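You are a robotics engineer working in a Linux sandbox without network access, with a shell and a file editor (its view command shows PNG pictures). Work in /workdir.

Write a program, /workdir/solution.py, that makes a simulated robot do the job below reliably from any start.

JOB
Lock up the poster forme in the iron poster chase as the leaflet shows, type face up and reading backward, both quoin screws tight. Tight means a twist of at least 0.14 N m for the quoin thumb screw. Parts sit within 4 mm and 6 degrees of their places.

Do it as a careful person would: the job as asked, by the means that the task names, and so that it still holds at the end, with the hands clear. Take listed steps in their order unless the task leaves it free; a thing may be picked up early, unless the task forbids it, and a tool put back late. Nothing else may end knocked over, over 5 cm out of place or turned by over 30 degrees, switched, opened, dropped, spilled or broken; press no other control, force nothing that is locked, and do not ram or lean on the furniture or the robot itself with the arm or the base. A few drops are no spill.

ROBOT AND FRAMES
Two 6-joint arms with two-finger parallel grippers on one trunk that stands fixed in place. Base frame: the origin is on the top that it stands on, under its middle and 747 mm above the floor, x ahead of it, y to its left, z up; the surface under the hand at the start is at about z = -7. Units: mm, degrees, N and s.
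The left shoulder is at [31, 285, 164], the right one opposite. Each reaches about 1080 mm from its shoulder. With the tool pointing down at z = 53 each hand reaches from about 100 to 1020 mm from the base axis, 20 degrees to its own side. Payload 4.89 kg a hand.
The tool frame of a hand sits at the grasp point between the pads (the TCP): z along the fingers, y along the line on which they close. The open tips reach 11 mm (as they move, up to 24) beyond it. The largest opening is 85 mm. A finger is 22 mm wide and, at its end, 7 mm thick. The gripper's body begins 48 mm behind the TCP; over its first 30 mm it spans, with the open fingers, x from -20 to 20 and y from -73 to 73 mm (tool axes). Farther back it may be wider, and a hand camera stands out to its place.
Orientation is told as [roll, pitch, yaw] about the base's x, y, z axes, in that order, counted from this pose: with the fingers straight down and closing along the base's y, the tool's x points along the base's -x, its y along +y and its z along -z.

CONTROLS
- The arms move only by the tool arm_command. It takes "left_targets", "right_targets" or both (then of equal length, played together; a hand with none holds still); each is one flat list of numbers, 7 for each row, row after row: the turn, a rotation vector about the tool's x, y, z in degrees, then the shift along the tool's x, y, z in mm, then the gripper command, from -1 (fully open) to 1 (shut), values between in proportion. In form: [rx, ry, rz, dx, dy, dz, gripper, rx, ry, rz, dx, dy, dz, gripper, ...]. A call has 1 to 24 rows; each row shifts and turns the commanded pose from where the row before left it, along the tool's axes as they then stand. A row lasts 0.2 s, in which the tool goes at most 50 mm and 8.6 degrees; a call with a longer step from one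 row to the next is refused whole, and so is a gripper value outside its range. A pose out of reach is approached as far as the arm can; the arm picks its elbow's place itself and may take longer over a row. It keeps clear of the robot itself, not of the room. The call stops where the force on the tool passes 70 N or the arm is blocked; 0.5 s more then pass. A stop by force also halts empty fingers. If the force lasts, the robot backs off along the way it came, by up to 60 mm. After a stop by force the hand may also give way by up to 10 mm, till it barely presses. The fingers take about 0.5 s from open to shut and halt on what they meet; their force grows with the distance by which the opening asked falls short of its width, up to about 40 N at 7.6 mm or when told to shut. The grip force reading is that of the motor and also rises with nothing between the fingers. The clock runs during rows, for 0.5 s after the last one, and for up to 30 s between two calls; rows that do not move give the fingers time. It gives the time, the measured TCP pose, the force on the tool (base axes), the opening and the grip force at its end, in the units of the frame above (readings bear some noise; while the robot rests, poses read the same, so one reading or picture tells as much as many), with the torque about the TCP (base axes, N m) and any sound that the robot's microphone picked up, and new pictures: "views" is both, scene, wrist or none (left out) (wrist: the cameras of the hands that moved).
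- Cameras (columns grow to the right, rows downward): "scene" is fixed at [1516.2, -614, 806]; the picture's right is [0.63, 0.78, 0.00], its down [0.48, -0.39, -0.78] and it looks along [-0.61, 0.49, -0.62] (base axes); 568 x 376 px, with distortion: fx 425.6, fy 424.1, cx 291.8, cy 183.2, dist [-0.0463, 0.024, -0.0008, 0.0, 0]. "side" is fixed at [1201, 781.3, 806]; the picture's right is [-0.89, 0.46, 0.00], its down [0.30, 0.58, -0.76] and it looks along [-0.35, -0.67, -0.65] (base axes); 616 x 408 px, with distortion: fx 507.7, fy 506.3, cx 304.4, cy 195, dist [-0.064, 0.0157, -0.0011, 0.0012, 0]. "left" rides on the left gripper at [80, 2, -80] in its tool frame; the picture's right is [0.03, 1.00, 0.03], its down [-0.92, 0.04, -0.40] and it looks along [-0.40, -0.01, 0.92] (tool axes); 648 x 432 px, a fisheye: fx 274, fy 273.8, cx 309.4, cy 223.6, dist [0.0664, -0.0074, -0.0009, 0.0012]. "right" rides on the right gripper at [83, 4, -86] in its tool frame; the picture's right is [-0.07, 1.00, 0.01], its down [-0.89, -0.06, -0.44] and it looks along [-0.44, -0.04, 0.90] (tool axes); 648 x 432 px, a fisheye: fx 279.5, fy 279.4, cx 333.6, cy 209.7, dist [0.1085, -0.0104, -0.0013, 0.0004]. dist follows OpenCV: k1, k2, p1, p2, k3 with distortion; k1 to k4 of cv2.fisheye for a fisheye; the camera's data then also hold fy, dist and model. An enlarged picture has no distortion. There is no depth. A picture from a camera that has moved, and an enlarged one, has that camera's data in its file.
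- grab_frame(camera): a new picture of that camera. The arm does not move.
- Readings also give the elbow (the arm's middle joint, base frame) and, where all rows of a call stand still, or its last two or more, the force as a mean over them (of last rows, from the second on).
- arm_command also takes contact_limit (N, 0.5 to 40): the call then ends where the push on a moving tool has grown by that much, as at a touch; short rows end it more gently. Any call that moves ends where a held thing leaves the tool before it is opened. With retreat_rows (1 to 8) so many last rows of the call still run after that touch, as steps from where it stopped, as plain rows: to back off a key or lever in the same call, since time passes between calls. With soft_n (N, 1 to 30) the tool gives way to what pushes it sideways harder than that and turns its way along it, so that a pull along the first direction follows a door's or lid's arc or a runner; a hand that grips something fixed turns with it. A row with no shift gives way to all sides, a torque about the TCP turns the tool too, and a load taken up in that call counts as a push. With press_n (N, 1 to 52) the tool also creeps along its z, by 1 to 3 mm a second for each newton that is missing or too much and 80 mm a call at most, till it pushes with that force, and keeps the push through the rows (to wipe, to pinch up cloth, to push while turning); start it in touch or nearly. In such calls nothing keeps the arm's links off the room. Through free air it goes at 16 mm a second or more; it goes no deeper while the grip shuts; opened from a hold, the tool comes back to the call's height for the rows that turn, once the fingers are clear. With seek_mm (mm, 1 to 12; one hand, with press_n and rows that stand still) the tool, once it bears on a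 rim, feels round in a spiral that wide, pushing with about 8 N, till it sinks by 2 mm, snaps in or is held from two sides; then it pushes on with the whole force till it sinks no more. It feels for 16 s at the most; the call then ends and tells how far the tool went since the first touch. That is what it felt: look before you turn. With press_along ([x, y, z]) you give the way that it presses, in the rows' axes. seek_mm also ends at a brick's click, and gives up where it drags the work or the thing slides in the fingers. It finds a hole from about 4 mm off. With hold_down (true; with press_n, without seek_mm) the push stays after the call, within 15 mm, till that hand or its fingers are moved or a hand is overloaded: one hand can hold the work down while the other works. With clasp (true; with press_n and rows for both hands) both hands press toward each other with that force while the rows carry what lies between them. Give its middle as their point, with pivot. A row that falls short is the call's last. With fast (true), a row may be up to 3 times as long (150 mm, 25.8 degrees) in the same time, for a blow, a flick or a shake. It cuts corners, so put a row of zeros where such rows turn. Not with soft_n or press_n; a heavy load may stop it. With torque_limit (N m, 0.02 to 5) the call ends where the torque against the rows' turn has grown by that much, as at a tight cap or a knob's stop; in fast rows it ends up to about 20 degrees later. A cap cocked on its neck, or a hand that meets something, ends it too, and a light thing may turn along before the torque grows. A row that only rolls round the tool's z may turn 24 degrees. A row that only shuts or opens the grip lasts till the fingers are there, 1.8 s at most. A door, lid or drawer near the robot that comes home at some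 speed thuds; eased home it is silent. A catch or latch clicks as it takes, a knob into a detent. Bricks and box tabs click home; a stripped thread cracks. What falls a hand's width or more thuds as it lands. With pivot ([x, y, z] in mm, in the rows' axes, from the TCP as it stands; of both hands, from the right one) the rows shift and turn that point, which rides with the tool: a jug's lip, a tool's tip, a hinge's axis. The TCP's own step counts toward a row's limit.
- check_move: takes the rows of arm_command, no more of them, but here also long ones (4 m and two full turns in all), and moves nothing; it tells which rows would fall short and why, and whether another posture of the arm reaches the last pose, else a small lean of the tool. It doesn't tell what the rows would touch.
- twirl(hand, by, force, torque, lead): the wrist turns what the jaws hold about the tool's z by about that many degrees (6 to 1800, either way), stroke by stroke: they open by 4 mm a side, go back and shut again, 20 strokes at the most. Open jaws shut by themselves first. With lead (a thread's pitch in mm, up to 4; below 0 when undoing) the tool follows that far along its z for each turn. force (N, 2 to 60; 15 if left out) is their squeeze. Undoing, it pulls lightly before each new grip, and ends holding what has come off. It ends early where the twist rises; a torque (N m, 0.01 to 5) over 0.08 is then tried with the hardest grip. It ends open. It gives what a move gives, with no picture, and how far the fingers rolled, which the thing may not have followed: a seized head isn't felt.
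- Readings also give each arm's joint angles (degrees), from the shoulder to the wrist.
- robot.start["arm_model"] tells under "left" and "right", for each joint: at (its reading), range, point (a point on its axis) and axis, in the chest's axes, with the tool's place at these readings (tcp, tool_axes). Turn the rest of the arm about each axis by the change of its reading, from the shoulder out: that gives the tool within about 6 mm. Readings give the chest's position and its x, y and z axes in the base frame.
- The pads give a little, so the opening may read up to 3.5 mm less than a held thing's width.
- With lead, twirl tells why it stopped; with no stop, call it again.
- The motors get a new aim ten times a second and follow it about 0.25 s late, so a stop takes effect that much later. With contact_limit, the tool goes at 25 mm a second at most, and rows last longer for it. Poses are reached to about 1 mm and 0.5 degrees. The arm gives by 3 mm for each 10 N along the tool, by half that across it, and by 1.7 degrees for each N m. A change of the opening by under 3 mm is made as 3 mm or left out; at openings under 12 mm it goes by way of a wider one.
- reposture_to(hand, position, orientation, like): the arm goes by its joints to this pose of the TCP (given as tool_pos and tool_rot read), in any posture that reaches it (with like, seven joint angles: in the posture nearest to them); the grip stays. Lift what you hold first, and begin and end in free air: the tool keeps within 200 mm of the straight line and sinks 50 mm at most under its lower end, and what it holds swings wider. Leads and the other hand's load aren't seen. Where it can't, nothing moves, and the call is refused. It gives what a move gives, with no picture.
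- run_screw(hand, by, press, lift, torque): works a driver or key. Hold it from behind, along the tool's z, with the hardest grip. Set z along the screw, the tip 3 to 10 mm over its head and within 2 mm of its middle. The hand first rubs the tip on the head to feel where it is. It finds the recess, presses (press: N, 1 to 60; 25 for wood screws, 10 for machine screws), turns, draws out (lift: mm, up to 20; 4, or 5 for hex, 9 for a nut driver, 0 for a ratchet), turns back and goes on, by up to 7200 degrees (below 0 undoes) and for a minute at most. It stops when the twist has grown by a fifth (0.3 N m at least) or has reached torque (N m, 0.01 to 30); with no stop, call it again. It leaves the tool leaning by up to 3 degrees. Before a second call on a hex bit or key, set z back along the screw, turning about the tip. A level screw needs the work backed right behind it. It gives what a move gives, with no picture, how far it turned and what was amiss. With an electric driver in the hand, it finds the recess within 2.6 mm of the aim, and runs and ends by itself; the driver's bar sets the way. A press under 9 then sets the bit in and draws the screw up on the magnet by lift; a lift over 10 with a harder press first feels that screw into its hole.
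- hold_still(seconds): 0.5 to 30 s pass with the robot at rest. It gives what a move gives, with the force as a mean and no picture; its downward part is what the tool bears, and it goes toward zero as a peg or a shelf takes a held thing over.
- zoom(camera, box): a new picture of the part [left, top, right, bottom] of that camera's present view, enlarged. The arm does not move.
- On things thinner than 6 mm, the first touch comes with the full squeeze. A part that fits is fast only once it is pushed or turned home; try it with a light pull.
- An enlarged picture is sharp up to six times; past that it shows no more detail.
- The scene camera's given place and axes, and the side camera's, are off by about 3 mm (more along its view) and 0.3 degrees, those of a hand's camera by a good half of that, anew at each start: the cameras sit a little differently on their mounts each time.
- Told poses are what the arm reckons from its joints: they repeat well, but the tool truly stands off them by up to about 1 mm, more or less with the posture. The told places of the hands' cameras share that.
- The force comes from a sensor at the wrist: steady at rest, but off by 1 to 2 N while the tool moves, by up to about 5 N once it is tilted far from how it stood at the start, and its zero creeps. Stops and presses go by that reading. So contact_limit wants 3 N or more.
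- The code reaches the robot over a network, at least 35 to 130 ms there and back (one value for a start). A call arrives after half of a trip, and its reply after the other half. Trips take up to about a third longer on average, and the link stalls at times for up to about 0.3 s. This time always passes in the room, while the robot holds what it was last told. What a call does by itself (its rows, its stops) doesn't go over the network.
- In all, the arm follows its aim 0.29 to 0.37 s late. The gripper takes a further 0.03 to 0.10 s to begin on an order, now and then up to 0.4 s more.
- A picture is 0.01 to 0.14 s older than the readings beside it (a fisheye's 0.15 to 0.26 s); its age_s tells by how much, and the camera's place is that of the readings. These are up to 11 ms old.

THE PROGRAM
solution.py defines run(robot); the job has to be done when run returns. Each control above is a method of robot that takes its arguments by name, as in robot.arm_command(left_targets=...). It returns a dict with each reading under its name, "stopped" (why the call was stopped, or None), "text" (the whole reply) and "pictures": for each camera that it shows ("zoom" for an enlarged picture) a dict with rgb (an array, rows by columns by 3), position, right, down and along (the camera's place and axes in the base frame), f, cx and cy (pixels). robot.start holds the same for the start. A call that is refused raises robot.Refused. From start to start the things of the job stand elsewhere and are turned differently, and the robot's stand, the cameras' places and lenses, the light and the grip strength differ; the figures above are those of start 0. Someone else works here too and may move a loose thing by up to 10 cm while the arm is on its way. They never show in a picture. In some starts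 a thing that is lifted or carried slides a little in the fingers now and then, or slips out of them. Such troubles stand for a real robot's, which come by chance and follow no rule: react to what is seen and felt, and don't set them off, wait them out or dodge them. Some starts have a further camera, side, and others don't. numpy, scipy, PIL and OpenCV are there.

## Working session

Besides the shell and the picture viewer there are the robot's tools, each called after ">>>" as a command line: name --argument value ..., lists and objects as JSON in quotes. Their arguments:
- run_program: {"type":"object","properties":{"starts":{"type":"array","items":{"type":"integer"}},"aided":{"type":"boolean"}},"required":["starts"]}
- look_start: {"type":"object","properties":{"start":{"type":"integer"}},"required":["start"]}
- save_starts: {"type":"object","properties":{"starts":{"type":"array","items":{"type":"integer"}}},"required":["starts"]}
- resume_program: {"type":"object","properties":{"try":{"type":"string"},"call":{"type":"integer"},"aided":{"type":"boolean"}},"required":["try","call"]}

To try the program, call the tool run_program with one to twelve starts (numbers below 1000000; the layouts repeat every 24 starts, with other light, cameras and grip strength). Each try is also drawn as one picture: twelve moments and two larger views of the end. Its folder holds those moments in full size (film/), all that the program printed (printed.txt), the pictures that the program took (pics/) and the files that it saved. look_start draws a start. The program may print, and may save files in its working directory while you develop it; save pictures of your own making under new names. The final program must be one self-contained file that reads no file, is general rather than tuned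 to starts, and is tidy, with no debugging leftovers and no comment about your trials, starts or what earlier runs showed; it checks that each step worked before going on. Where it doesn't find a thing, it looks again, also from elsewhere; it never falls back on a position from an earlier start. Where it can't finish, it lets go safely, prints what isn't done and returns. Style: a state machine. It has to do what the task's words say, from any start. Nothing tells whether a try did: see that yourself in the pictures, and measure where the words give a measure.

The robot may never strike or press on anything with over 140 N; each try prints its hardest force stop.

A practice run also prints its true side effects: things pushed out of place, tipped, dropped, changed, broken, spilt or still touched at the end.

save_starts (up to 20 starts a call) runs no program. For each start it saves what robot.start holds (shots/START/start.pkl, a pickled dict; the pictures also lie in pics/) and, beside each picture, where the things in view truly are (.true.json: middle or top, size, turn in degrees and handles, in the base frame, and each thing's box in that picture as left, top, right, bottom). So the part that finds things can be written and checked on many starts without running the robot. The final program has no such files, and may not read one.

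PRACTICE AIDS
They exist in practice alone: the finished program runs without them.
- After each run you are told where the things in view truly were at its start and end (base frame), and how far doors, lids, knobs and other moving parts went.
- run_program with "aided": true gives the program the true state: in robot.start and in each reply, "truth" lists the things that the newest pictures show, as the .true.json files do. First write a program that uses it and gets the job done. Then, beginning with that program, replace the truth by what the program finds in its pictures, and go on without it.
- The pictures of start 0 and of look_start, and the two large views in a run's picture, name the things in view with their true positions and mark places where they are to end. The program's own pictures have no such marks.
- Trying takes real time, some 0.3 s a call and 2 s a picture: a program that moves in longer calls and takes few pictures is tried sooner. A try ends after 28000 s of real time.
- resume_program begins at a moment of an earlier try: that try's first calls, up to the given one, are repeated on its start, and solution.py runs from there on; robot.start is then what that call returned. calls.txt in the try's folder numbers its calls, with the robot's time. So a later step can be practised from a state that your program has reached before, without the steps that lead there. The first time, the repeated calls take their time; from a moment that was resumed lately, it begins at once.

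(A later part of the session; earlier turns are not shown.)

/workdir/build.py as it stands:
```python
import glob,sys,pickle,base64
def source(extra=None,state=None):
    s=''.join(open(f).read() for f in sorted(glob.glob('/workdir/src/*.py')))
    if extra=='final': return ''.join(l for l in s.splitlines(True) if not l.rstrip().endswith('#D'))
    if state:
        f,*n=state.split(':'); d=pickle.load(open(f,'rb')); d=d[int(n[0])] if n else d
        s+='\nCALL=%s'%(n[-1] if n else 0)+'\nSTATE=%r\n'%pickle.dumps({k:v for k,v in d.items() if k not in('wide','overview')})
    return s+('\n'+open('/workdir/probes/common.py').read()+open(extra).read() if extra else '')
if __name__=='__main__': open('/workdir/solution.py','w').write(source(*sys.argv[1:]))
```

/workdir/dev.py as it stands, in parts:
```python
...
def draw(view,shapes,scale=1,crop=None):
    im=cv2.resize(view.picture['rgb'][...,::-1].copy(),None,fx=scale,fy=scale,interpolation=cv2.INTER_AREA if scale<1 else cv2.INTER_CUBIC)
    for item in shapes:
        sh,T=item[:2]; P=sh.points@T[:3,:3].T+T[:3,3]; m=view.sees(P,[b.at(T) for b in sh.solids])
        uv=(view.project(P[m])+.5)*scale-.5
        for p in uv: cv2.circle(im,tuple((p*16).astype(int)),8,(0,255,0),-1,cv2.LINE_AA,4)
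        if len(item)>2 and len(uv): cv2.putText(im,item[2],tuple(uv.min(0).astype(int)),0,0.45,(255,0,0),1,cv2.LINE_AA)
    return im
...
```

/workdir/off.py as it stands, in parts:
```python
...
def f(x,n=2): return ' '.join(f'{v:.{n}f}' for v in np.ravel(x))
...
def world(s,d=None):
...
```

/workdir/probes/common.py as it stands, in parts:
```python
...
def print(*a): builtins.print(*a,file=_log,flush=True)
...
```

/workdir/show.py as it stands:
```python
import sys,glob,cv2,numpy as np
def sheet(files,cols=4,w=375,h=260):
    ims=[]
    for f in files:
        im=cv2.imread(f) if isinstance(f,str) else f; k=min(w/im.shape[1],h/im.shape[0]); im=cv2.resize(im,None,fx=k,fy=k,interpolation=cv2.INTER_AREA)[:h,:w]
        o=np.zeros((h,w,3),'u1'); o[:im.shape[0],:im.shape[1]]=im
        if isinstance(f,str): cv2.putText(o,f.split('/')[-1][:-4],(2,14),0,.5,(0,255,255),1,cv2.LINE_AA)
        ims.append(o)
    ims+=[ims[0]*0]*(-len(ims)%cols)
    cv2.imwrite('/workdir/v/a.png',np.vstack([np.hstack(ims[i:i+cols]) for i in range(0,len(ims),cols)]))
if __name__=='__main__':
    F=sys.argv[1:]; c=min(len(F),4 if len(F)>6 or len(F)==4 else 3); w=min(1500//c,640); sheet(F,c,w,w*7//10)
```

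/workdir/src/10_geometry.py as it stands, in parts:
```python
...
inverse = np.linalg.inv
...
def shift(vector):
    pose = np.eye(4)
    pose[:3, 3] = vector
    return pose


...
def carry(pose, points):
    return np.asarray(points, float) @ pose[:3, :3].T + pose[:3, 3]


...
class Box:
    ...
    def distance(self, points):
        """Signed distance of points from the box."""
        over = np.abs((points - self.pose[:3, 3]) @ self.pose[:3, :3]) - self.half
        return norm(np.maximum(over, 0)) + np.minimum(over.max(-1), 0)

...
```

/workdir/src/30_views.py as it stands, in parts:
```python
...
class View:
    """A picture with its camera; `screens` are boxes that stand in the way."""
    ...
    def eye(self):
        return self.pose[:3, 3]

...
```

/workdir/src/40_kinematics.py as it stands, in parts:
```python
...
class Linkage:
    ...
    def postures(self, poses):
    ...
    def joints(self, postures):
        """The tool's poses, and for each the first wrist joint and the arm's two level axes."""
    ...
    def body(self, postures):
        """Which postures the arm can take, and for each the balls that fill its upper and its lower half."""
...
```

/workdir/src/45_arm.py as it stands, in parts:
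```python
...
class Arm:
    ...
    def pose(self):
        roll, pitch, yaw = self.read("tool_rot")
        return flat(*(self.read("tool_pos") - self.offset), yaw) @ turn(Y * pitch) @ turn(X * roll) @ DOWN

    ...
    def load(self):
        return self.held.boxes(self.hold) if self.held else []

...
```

>>> resume_program --try "runs/019_start63" --call 57

```text
start 63: the program ran to its end; ended at 530 s after 312 calls; force stops 0; side effects: none; picture: runs/022_start63/film.png
truly, at the start (base frame, mm): poster letter p middle [874.0, -364.0, 9.0], turned 130.0 degrees; poster letter r middle [666.0, -331.0, 9.0], turned -155.0 degrees; poster letter i middle [703.0, -466.0, 9.0], turned 160.0 degrees; poster letter n middle [704.0, -248.0, 9.0], turned -164.0 degrees; poster letter t middle [884.0, -442.0, 9.0], turned 75.0 degrees; poster letter s middle [641.0, -250.0, 9.0], turned 95.0 degrees; poster letter a middle [928.0, -105.0, 9.0], turned -156.0 degrees; poster letter l middle [905.0, -252.0, 9.0], turned 146.0 degrees; poster letter e middle [829.0, -259.0, 9.0], turned -79.0 degrees; beech furniture stick middle [962.0, 66.0, 6.0], turned 154.0 degrees; beech furniture stick middle [708.0, 138.0, 6.0], turned 70.0 degrees; brass rule middle [855.0, 427.0, 9.0], turned -138.0 degrees; red side stick middle [610.0, 166.0, 6.0], turned 97.0 degrees; steel quoin middle [834.0, 249.0, 10.0], turned -150.0 degrees; steel quoin middle [784.0, -566.0, 10.0], turned 154.0 degrees; quoin thumb screw middle [615.0, 332.0, 11.0], turned 68.0 degrees
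truly, at the end (base frame, mm): poster letter p middle [874.0, -364.0, 9.0], turned 130.0 degrees; poster letter r middle [666.0, -331.0, 9.0], turned -155.0 degrees; poster letter i middle [703.0, -466.0, 9.0], turned 160.0 degrees; poster letter n middle [704.0, -248.0, 9.0], turned -164.0 degrees; poster letter t middle [884.0, -442.0, 9.0], turned 75.0 degrees; poster letter s middle [641.0, -250.0, 9.0], turned 95.0 degrees; poster letter a middle [928.0, -105.0, 9.0], turned -156.0 degrees; poster letter l middle [905.0, -252.0, 9.0], turned 146.0 degrees; poster letter e middle [829.0, -259.0, 9.0], turned -79.0 degrees; beech furniture stick middle [1027.0, 26.0, 6.0], turned 154.0 degrees; beech furniture stick middle [708.0, 138.0, 6.0], turned 70.0 degrees; brass rule middle [855.0, 427.0, 9.0], turned -138.0 degrees; red side stick middle [610.0, 166.0, 6.0], turned 97.0 degrees; steel quoin middle [834.0, 249.0, 10.0], turned -150.0 degrees; steel quoin middle [784.0, -566.0, 10.0], turned 154.0 degrees; quoin thumb screw middle [615.0, 332.0, 11.0], turned 68.0 degrees
```

```bash
cd /workdir && cat > t.py <<'EOF'
from off import *
job=world(15,pickle.load(open('runs/019_start63/S.pkl','rb'))[57]); b=job.bench
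for name,T,txt,el in pickle.load(open(glob.glob('runs/022*/lean.pkl')[0],'rb')):
    arm=job.rig.arms[name=='left']; P=arm.linkage.postures(T); ok,up,lo=arm.linkage.body(P); B=np.vstack([lo[0],up[0][8:]])
    c=min(b.cards,key=lambda c:c.solids[0].distance(B[:,:3]).min()); F=c.solids[1]; fr=inverse(F.pose@shift([-F.half[0],0,-F.half[2]])); d=c.solids[0].distance(B[:,:3])-B[:,3]
    print(b.cards.index(c),'d',f(d.min(),0),d.argmin(),'E',f(carry(fr,B[0,:3]),0),'W',f(carry(fr,B[23,:3]),0),''.join(txt).replace('leant on something, up to','').replace('the '+name,''))
EOF
python t.py; cat runs/022*/log.txt | tail -2 | cut -c1-200
```

```text
0 d 20 42 E 173 222 349 W -163 379 222  upper arm  13 N
0 d 28 46 E 139 7 339 W -238 -43 245  upper arm  5 N
0 d 24 42 E 152 158 351 W -210 255 235  upper arm  5 N
0 d 29 43 E 139 76 347 W -237 93 236  upper arm  10 N
0 d 24 42 E 148 144 350 W -219 228 241  upper arm  8 N
0 d 23 42 E 154 167 350 W -207 273 241  upper arm  6 N
0 d 28 47 E 138 16 339 W -241 -25 247  upper arm  16 N
0 d 12 45 E 147 -56 323 W -215 -165 220  upper arm  9 N
0 d 28 43 E 137 35 341 W -242 13 244  upper arm  29 N
0 d 24 45 E 141 -14 335 W -230 -83 230  upper arm  4 N
0 d 25 42 E 148 140 351 W -215 218 224  upper arm  5 N
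0 d 20 42 E 157 182 348 W -190 300 209  upper arm  14 N
0 d 25 46 E 139 1 336 W -237 -54 241  upper arm  13 N
0 d 13 45 E 147 -56 324 W -215 -165 220  upper arm  5 N
0 d 12 45 E 152 -72 322 W -196 -194 191  forearm  10 N
0 d 30 43 E 138 57 346 W -240 56 241  upper arm  8 N
  !! 367 the right upper arm leant on something, up to 8 N
  !! 368 the right upper arm leant on something, up to 7 N
```

```bash
cd /workdir && cat > t.py <<'EOF'
from off import *
job=world(15,pickle.load(open('runs/019_start63/S.pkl','rb'))[57]); b=job.bench
D=pickle.load(open(glob.glob('runs/022*/lean.pkl')[0],'rb'))+pickle.load(open(glob.glob('runs/021*/lean.pkl')[0],'rb'))[7:11:3]
c=b.cards[0].solids[0]
for e in (0,25):
    box=Box(c.pose@shift(Z*e/2),c.half+Z*e/2); R=[]
    for name,T,txt,el in D:
        L=job.rig.arms[0].linkage; P=L.postures(T); ok,up,lo=L.body(P); _,w,out,aside=L.joints(P); E=lo[0,0,:3]-7*aside[0]
        R.append([box.distance(np.linspace(*p,60)).min() for p in ((lo[0,0,:3],lo[0,23,:3]),(up[0,6,:3],up[0,17,:3]),(E-30*aside[0],E+60*aside[0]),(E+80*aside[0],E+200*aside[0]),(lo[0,30,:3],lo[0,31,:3]))])
    for n,r in zip(('fore','upper','elbF','elbU','w2'),np.array(R).T): print(e,n,f(r,0))
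V=[View(load(p)) for p in sorted(glob.glob('runs/019_start63/pics/00[0-9]_*.png')) if 'zoom' not in p and '000_' not in p]
import show; show.sheet([draw(v,[(c,np.eye(4)) for c in b.cards],1.3) for v in V[:3]],3,500,340)
EOF
python t.py
```

```text
0 fore 89 83 90 90 91 89 84 65 86 78 90 82 81 66 61 90 61 59
0 upper 70 81 74 78 74 73 80 78 78 81 75 70 79 79 83 79 261 243
0 elbF 94 84 96 92 95 95 84 68 86 80 96 93 81 68 67 91 279 256
0 elbU 94 84 97 93 96 96 84 72 86 80 97 94 81 72 74 91 284 261
0 w2 275 284 298 297 304 301 289 247 295 264 291 274 279 248 226 297 36 34
25 fore 71 65 73 73 74 72 66 48 68 61 74 67 63 48 45 72 57 56
25 upper 45 56 49 53 49 48 55 53 53 56 50 45 55 54 59 55 238 219
25 elbF 72 63 74 73 74 74 65 47 67 59 74 72 61 47 46 72 254 231
25 elbU 74 62 79 74 78 78 63 47 65 58 79 76 60 48 49 72 259 236
25 w2 275 284 298 297 304 301 289 247 295 264 291 274 279 248 226 297 36 34
```

View /workdir/v/a.png

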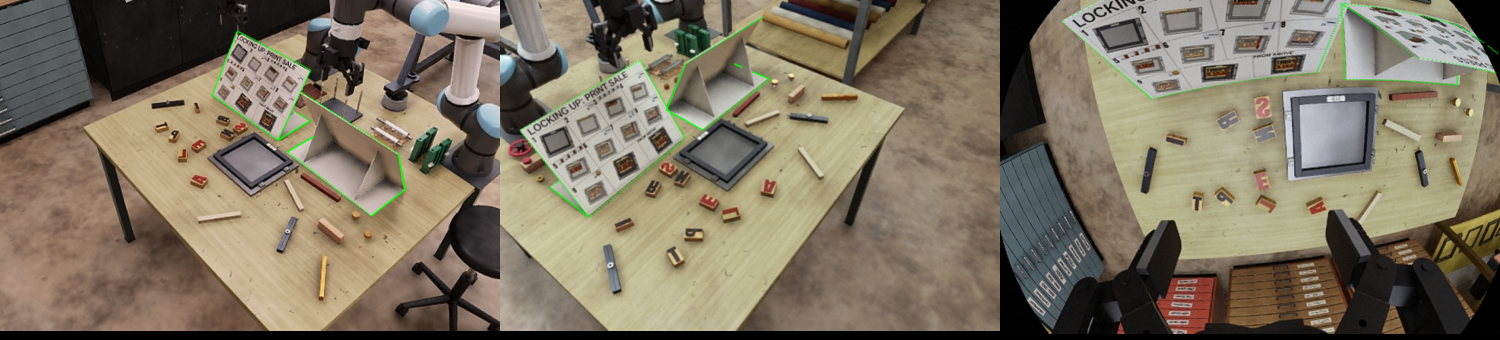

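```bash
cd /workdir && ls && wc -l src/* && cat build.py ed.py probes/common.py probes/full.py
```

```text
build.py
cards.pkl
cards2.pkl
ch.pkl
dev.py
ed.py
fit2.py
glyph.pkl
kin0.py
lib0.py
mkworlds.py
model_fit.py
mont.py
off.py
parts.pkl
pics
plot_layouts.py
poly.pkl
probes
refine_glyph.py
runs
shots
show.py
solution.py
src
start0
t.py
t_plan.py
t_reach.py
t_survey.py
trace.py
v
worlds.pkl
  115 src/10_geometry.py
  142 src/20_models.py
  113 src/30_views.py
  105 src/32_search.py
   76 src/34_fixtures.py
  123 src/36_parts.py
  187 src/40_kinematics.py
  118 src/45_arm.py
   99 src/48_bench.py
  105 src/50_rig.py
  209 src/60_grasps.py
  135 src/70_skills.py
  176 src/80_job.py
 1703 total
import glob,sys,pickle,base64
def source(extra=None,state=None):
    s=''.join(open(f).read() for f in sorted(glob.glob('/workdir/src/*.py')))
    if extra=='final': return ''.join(l for l in s.splitlines(True) if not l.rstrip().endswith('#D'))
    if state:
        f,*n=state.split(':'); d=pickle.load(open(f,'rb')); d=d[int(n[0])] if n else d
        s+='\nCALL=%s'%(n[-1] if n else 0)+'\nSTATE=%r\n'%pickle.dumps({k:v for k,v in d.items() if k not in('wide','overview')})
    return s+('\n'+open('/workdir/probes/common.py').read()+open(extra).read() if extra else '')
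if __name__=='__main__': open('/workdir/solution.py','w').write(source(*sys.argv[1:]))
import glob
def sub(a,b,f=None):
    F=[g for g in ([f] if f else glob.glob('/workdir/src/*.py')) if a in open(g).read()]
    assert len(F)==1 and open(F[0]).read().count(a)==1,(a,F)
    s=open(F[0]).read(); open(F[0],'w').write(s.replace(a,b))
def cut(a,z,b):
    F=[g for g in glob.glob('/workdir/src/*.py') if a in open(g).read()]
    assert len(F)==1 and open(F[0]).read().count(a)==1,(a,F)
    s=open(F[0]).read(); i=s.index(a); j=s.index(z,i+1) if z else len(s); open(F[0],'w').write(s[:i]+b+s[j:])
import pickle,time
def pack(v): return dict(picture={**v.picture,'rgb':cv2.imencode('.png',v.picture['rgb'])[1]},tool=v.tool,pose=v.pose,screens=[(b.pose,b.half) for b in v.screens])
def f(x,n=1): return ' '.join(f'{v:.{n}f}' for v in np.ravel(x))
def snapshot(job):
    b=job.bench
    return dict(chase=b.chase,scale=b.scale,cards=[([(x.pose,x.half) for x in c.solids],c.edges) for c in b.cards],parts=[(p.kind,p.pose) for p in b.parts],arms=[(a.correction,a.offset) for a in job.rig.arms],home=[p.home for p in b.parts],extent=b.extent,places=[p.place for p in b.parts],seen=[p.last_seen for p in b.parts])
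def restore(job,d):
    b=job.bench; b.chase,b.scale=d['chase'],d['scale']; b.cards=[Shape([Box(*x) for x in s],e) for s,e in d['cards']]
    b.cards=b.cards[:2]; b.lay_out()
    for p,(k,q) in zip(b.parts,d['parts']): p.pose=q
    b.extent=d.get('extent',b.extent); b.note_extent()
    for p,h,q,s in zip(b.parts,d.get('home',[]),d.get('places',[]),d.get('seen',[])): p.home,p.place,p.last_seen=h,q,s
    for a,(c,o) in zip(job.rig.arms,d['arms']): a.correction,a.offset=c,o
import builtins,traceback
_log=open('log.txt','w') if __name__!='solution' else None
def print(*a): builtins.print(*a,file=_log,flush=True)
say=builtins.print
def run(robot):
    try: main(robot)
    except Exception as e:
        print(traceback.format_exc()); say('EXC',repr(e)[:150])
if 'STATE' in globals():
    _init=Job.__init__
    def _resumed(self,robot):
        pics={}
        for c in ('scene','left','right'): pics.update(robot.grab_frame(camera=c)['pictures'])
        robot.start={**robot.hold_still(seconds=0.5),'pictures':pics}; _init(self,robot); _n[0]=CALL+4
    Job.__init__=_resumed
_S={}; _n=[0]
def note(job,state):
    if job.bench.parts: _S[_n[0]]=snapshot(job); pickle.dump(_S,open('S.pkl','wb'))
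    if state.name not in('CHOOSE','DELIVER'): print(f'[{_n[0]}]',state.name,job.part and job.part.kind,'t',job.rig.arms[0].readings['t'])
_call=Arm.call
def _counted(self,control,**a):
    _n[0]+=1; r=_call(self,control,**a)
    x=' '.join(l for l in r['text'].split('\n') if not l.startswith(('left_','right_','chest','t:','left j','right j','hardest','stops so')))
    if 'leant' in x or r['stopped'] and 'contact' not in r['stopped'] and 'push' not in r['stopped']: print('  !!',_n[0],x[:200])
    if control not in('zoom','grab_frame'): builtins.print(_n[0],self.name,control,f(self.pose[:3,3]),'P',f(self.posture,0),'F',f(self.force),'o',self.opening,x,file=_log2,flush=True)
    return r
_log2=open('calls2.txt','w') if _log else None
def dump(tag,view,part,*rest):
    with open('dump.pkl','ab') as o: pickle.dump((tag,_n[0],{**pack(view),'picture':{**view.picture,'rgb':cv2.imencode('.jpg',view.picture['rgb'],[1,97,cv2.IMWRITE_JPEG_SAMPLING_FACTOR,cv2.IMWRITE_JPEG_SAMPLING_FACTOR_444])[1]}},part.kind,*rest),o)
Arm.call=_counted
def main(robot):
    job=Job(robot)
    if 'STATE' in globals(): restore(job,pickle.loads(STATE)); job.run(State.CHOOSE)
    else: job.run()
```

```bash
cd /workdir && cat src/10_geometry.py src/20_models.py
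```

```text
import itertools
from dataclasses import dataclass
from enum import Enum, auto
from operator import itemgetter

import cv2
import numpy as np
from scipy.sparse.csgraph import dijkstra
from scipy.spatial.distance import cdist
from scipy.spatial.transform import Rotation

# ----------------------------------------------------------------------------
# Frames and boxes. A pose is a 4 x 4 matrix; units are mm and degrees.
# ----------------------------------------------------------------------------
X, Y, Z = np.eye(3)
inverse = np.linalg.inv
first, last = itemgetter(0), itemgetter(-1)


def norm(vectors):
    return np.linalg.norm(vectors, axis=-1)


def unit(vectors):
    return vectors / (norm(vectors)[..., None] + 1e-12)


def wrap(angle, period=360.0):
    return (angle + period / 2) % period - period / 2


def shift(vector):
    pose = np.eye(4)
    pose[:3, 3] = vector
    return pose


def turn(vector):
    pose = np.eye(4)
    pose[:3, :3] = cv2.Rodrigues(np.radians(np.asarray(vector, float)))[0]
    return pose


def flat(x, y, z, yaw=0.0):
    return shift([x, y, z]) @ turn(Z * yaw)


def carry(pose, points):
    return np.asarray(points, float) @ pose[:3, :3].T + pose[:3, 3]


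def heading(vector):
    return np.degrees(np.arctan2(vector[..., 1], vector[..., 0]))


def toward(yaw):
    return turn(Z * yaw)[:3, 0]


def turn_between(one, other):
    """The rotation vector from one pose to another, in the first one's axes."""
    return Rotation.from_matrix(one[:3, :3].T @ other[:3, :3]).as_rotvec(degrees=True)


def lattice(*axes):
    return np.stack(np.meshgrid(*axes, indexing="ij"), -1)


@dataclass
class Box:
    pose: np.ndarray
    half: np.ndarray

    @staticmethod
    def between(low, high):
        low, high = np.array(low, float), np.array(high, float)
        return Box(shift((low + high) / 2), np.abs(high - low) / 2)

    @staticmethod
    def standing(length, width, bottom, top):
        return Box.between([-length / 2, -width / 2, bottom], [length / 2, width / 2, top])

    def at(self, pose):
        return Box(pose @ self.pose, self.half)

    def grown(self, margin):
        return Box(self.pose, self.half + margin)

    def distance(self, points):
        """Signed distance of points from the box."""
        over = np.abs((points - self.pose[:3, 3]) @ self.pose[:3, :3]) - self.half
        return norm(np.maximum(over, 0)) + np.minimum(over.max(-1), 0)

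    def meets(self, other):
        if other.distance(self.pose[:3, 3]) > norm(self.half):
            return False
        return bool(other.distance(self.points(5)).min() < 0)

    def hides(self, eye, points):
        """Which points are out of sight of the eye behind the box."""
        local = inverse(self.pose)
        start = carry(local, points)
        ray = carry(local, eye) - start + 1e-9
        one, other = (-self.half + 0.05 - start) / ray, (self.half - 0.05 - start) / ray
        enter, leave = np.minimum(one, other).max(-1), np.maximum(one, other).min(-1)
        return (enter < leave) & (leave > 0) & (enter < 1)

    def points(self, spacing):
        axes = [np.linspace(-h, h, int(np.ceil(2 * h / spacing)) + 1) for h in self.half]
        return carry(self.pose, lattice(*axes).reshape(-1, 3))

    def edges(self):
        corners = self.points(3 * self.half.max())
        return [(corners[i], corners[i | bit]) for bit in (1, 2, 4) for i in range(8) if not i & bit]

# ----------------------------------------------------------------------------
# Shapes of the things, at their nominal size; z = 0 is where they stand
# ----------------------------------------------------------------------------
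class Shape:
    """Solid boxes, and points along the edges that show in a picture.

    The last edges may have `sides`: directions from which alone they show.
    """

    def __init__(self, solids, edges, sides=()):
        self.solids, self.edges = solids, np.array(edges, float)
        self.sides = np.vstack([np.zeros((len(edges) - len(sides), 3)), np.reshape(sides, (-1, 3))])
        weights = np.minimum(norm(self.edges[:, 1] - self.edges[:, 0]), 50)
        ends = np.cumsum(weights)
        along = (np.arange(300) + 0.5) * ends[-1] / 300
        which = np.searchsorted(ends, along)
        spans = self.edges[which, 1] - self.edges[which, 0]
        self.tangents, self.facings = unit(spans), self.sides[which]
        self.points = self.edges[which, 1] - spans * ((ends[which] - along) / weights[which])[:, None]
        self.hull = Box.between(self.edges.min((0, 1)), self.edges.max((0, 1)))
        self.size = 2 * self.hull.half

    def scaled(self, scale):
        solids = [Box(shift((scale - 1) * box.pose[:3, 3]) @ box.pose, scale * box.half) for box in self.solids]
        return Shape(solids, scale * self.edges, self.sides)

    def at(self, pose):
        return Shape([box.at(pose) for box in self.solids], carry(pose, self.edges), self.sides @ pose[:3, :3].T)

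    def upper_half(self):
        return Shape(self.solids, self.edges[self.edges[..., 2].min(1) > self.hull.pose[2, 3] - 1])


def loop(corners):
    return list(zip(corners, np.roll(corners, -1, 0)))


def rectangle(length, width, z, y=0.0):
    return loop(np.array([[-1, -1, 0], [1, -1, 0], [1, 1, 0], [-1, 1, 0]]) * [length / 2, width / 2, 0] + [0, y, z])


def circle(radius, z):
    return loop([radius * toward(angle) + z * Z for angle in range(0, 360, 10)])


def drum(radius, bottom, top):
    return [Box.standing(1.88 * radius, 0.6 * radius, bottom, top).at(turn(Z * yaw)) for yaw in range(0, 180, 36)]


def boxy(*boxes, solids=(), edges=()):
    return Shape([*boxes, *solids], [*(edge for box in boxes for edge in box.edges()), *edges])


BODY, SHOULDER, TYPE_HIGH = 50.0, 20.0, 23.3
WIDTHS = dict(T=29.1, N=33.2, I=16.8, R=31.0, P=30.0, E=33.5, L=32.0, A=39.0, S=35.6)
GLYPHS = dict(
    T=[[-12.5, 23, -12.5, 14.2, -5.7, 14.2, -5.7, -23, 5.7, -23, 5.7, 14.2, 12.5, 14.2, 12.5, 23]],
    N=[[-14.6, 23, -14.6, -23, -3.1, -23, 2.9, -0.2, 2.9, -23, 14.6, -23, 14.6, 23, 2.4, 23, -3.1, 1.2, -3.1, 23]],
    I=[[-6.4, 23, -6.4, -23, 6.4, -23, 6.4, 23]],
    R=[[13.5, 23, -6.1, 23, -10.1, 21.6, -12.5, 18.5, -13.5, 13.5, -13.4, 6.3, -11.7, 2.8, -8.6, 1.1, -11.6, -0.5,
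        -12.8, -3.7, -12.8, -23, -1.9, -23, -1.9, -3.2, -0.2, -2, 2.3, -2, 2.3, -23, 13.5, -23],
       [2.3, 14.6, -1.5, 14.6, -2.7, 13.3, -2.6, 7.7, -1.3, 6.2, 2.3, 6]],
    P=[[13, 23, -2.4, 23, -7.1, 22.1, -10.7, 19.2, -12.9, 13.9, -13, 5.3, -11, -1.5, -6.3, -4.6, 2.5, -5, 2.5, -23,
        13, -23], [2.5, 14.7, -1, 14.4, -2.4, 12, -2.4, 6.4, -1.1, 3.9, 2.5, 3.4]],
    E=[[14.8, 23, -13.9, 23, -13.9, 14.2, 0.2, 14.2, 0.2, 5.2, -13.3, 5.2, -13.3, -3.5, 0.2, -3.5, 0.2, -14.1,
        -14.8, -14.1, -14.8, -23, 14.8, -23]],
    L=[[14, 23, 0.1, 23, 0.1, -15.2, -14, -15.2, -14, -23, 14, -23]],
    A=[[11.1, 23, -11.3, 23, -17.5, -23, -5.1, -23, -4.1, -15.6, 3.8, -15.6, 4.7, -23, 17.5, -23],
       [0, 17.6, 2.9, -8.2, -3.1, -8.2]],
    S=[[0.4, 23.2, -8.2, 21.9, -12.7, 18.9, -14.9, 14.4, -15.4, 9.7, -2.3, 9.7, -2.3, 14, 0.4, 15.1, 3.7, 13.4,
        2.5, 9.9, -8.6, 2.3, -13.2, -1.3, -15.8, -6.4, -15.6, -13.7, -12.8, -19.3, -7.6, -22.3, -0.1, -23.1,
        8, -21.9, 12.6, -19.4, 15.4, -14.6, 15.8, -5.7, 3.1, -5.7, 2.9, -13.4, 0.2, -15, -3.1, -13.6, -2.8, -8.4,
        -0.5, -5.3, 9.6, 1.7, 13.5, 4.9, 15.7, 9.9, 15.4, 15.2, 12.5, 19.8, 7.6, 22.3]])
LOW, BOSS_RADIUS, BOSS_TOP = 16.0, 7.5, 24.0
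HEAD_RADIUS, STEM, SCREW_TOP = 12.5, 13.5, 27.0
INSIDE, WALL, PLATE, PLATE_THICKNESS = np.array([179.6, 169.3]), 18.0, np.array([249.2, 234.8]), 12.0
CARD_WIDTH, CARD_DEPTH, CARD_SLANT, CARD_LEAN = 420.0, 194.0, 303.5, 30.2


def letter(name):
    """A letter's body, with the outline of its relief: the foot of its near walls and the top of its far ones."""
    body, edges, sides = Box.standing(WIDTHS[name], BODY, 0, SHOULDER), [], []
    for index, flat_list in enumerate(GLYPHS[name]):
        outline = np.reshape(flat_list, (-1, 2)).astype(np.float32)
        sense = np.sign(cv2.contourArea(outline, oriented=True)) * (-1 if index else 1)
        for z, side in ((SHOULDER, sense), (TYPE_HIGH, -sense)):
            for one, other in loop(np.insert(outline, 2, z, 1)):
                edges.append((one, other))
                sides.append(side * np.cross(other - one, Z))
    return Shape([body], [*body.edges(), *edges], sides)


def chase():
    """The chase, from the middle of its bed: x to the leaflet's right, y to the head."""
    (a, b), outside = INSIDE / 2, INSIDE + 2 * WALL
    walls = [Box.between([side * a, -b - WALL, 0], [side * (a + WALL), b + WALL, LOW]) for side in (-1, 1)]
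    walls += [Box.between([-a, side * b, 0], [a, side * (b + WALL), LOW]) for side in (-1, 1)]
    edges = [*rectangle(*(INSIDE + 0.1), 1.3), *rectangle(*(INSIDE + 0.7), LOW), *rectangle(*(outside - 0.5), LOW),
             *rectangle(*PLATE, 0)]
    return Shape([*walls, Box.standing(*PLATE, -PLATE_THICKNESS, 0)], edges)


def card():
    """A standing card, from the middle of its lower edge; it leans toward x."""
    face = Box.standing(0.5, CARD_WIDTH, 0, CARD_SLANT).at(shift(3.5 * Z) @ turn(Y * CARD_LEAN))
    foot = Box.standing(CARD_DEPTH, CARD_WIDTH, 0, 3.5).at(shift(X * CARD_DEPTH / 2))
    struts = [Box.between([-40, y - 4, 0], [0, y + 4, 200]).at(shift(X * CARD_DEPTH) @ turn(Y * -24))
              for y in (-126, 126)]
    edges = loop(face.points(1e3)[[0, 1, 3, 2]]) + loop(foot.points(1e3)[[3, 7, 5, 1]])[:3]
    return Shape([face, foot, *struts], edges)


SHAPES = {
    **{name: letter(name) for name in GLYPHS},
    "beech stick": boxy(Box.standing(141.2, 17, 0, LOW)),
    "side stick": boxy(Box.standing(167.3, 16, 0, LOW)),
    "rule": boxy(Box.standing(141.2, 12, 0, SHOULDER), edges=rectangle(141.2, 4, TYPE_HIGH)[1::2]),
    "quoin": boxy(Box.standing(140, 20, 0, LOW), solids=drum(BOSS_RADIUS, LOW, BOSS_TOP),
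                  edges=circle(BOSS_RADIUS, BOSS_TOP) + circle(3.35, BOSS_TOP)),
    "screw": Shape([*drum(HEAD_RADIUS, STEM, SCREW_TOP), Box.standing(4, 4, 0, STEM)],
                   circle(HEAD_RADIUS, SCREW_TOP) + circle(HEAD_RADIUS, STEM) + circle(3, 0)
                   + [([x, 0, STEM], [x, 0, SCREW_TOP]) for x in (-HEAD_RADIUS, HEAD_RADIUS)]
                   + [([x, 0, 0], [x, 0, STEM]) for x in (-3, 3)]),
    "block": boxy(Box.standing(93.5, 35.6, 0, 21)),
}
CHASE, CARD = chase(), card()

# The turns that lay a thing on each face on which it can rest, upright first
FACES = {
    **{name: [0 * X, 90 * Y, -90 * Y, 180 * Y, 90 * X, -90 * X] for name in GLYPHS},
    "beech stick": [0 * X], "side stick": [0 * X], "rule": [0 * X, 90 * X], "quoin": [0 * X, 90 * X],
    "screw": [0 * X, 90 * X, 180 * X], "block": [0 * X, 90 * X],
}
# The least and the most redness and yellowness of each material
TINTS = {
    "black ink": [(-0.2, -0.2), (0.22, 0.2)], "red ink": [(0.25, -0.2), (2, 0.3)], "wood": [(-0.1, 0.12), (0.5, 1)],
    "beech stick": [(-0.08, 0.03), (0.2, 0.28)], "side stick": [(0.3, -0.2), (2, 0.3)],
    "rule": [(-0.1, 0.17), (0.5, 2)], "quoin": [(-0.4, -0.4), (0.1, 0.06)],
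    "screw": [(-0.05, 0.12), (0.6, 2)], "block": [(-0.08, 0.05), (0.3, 0.5)],
}
```

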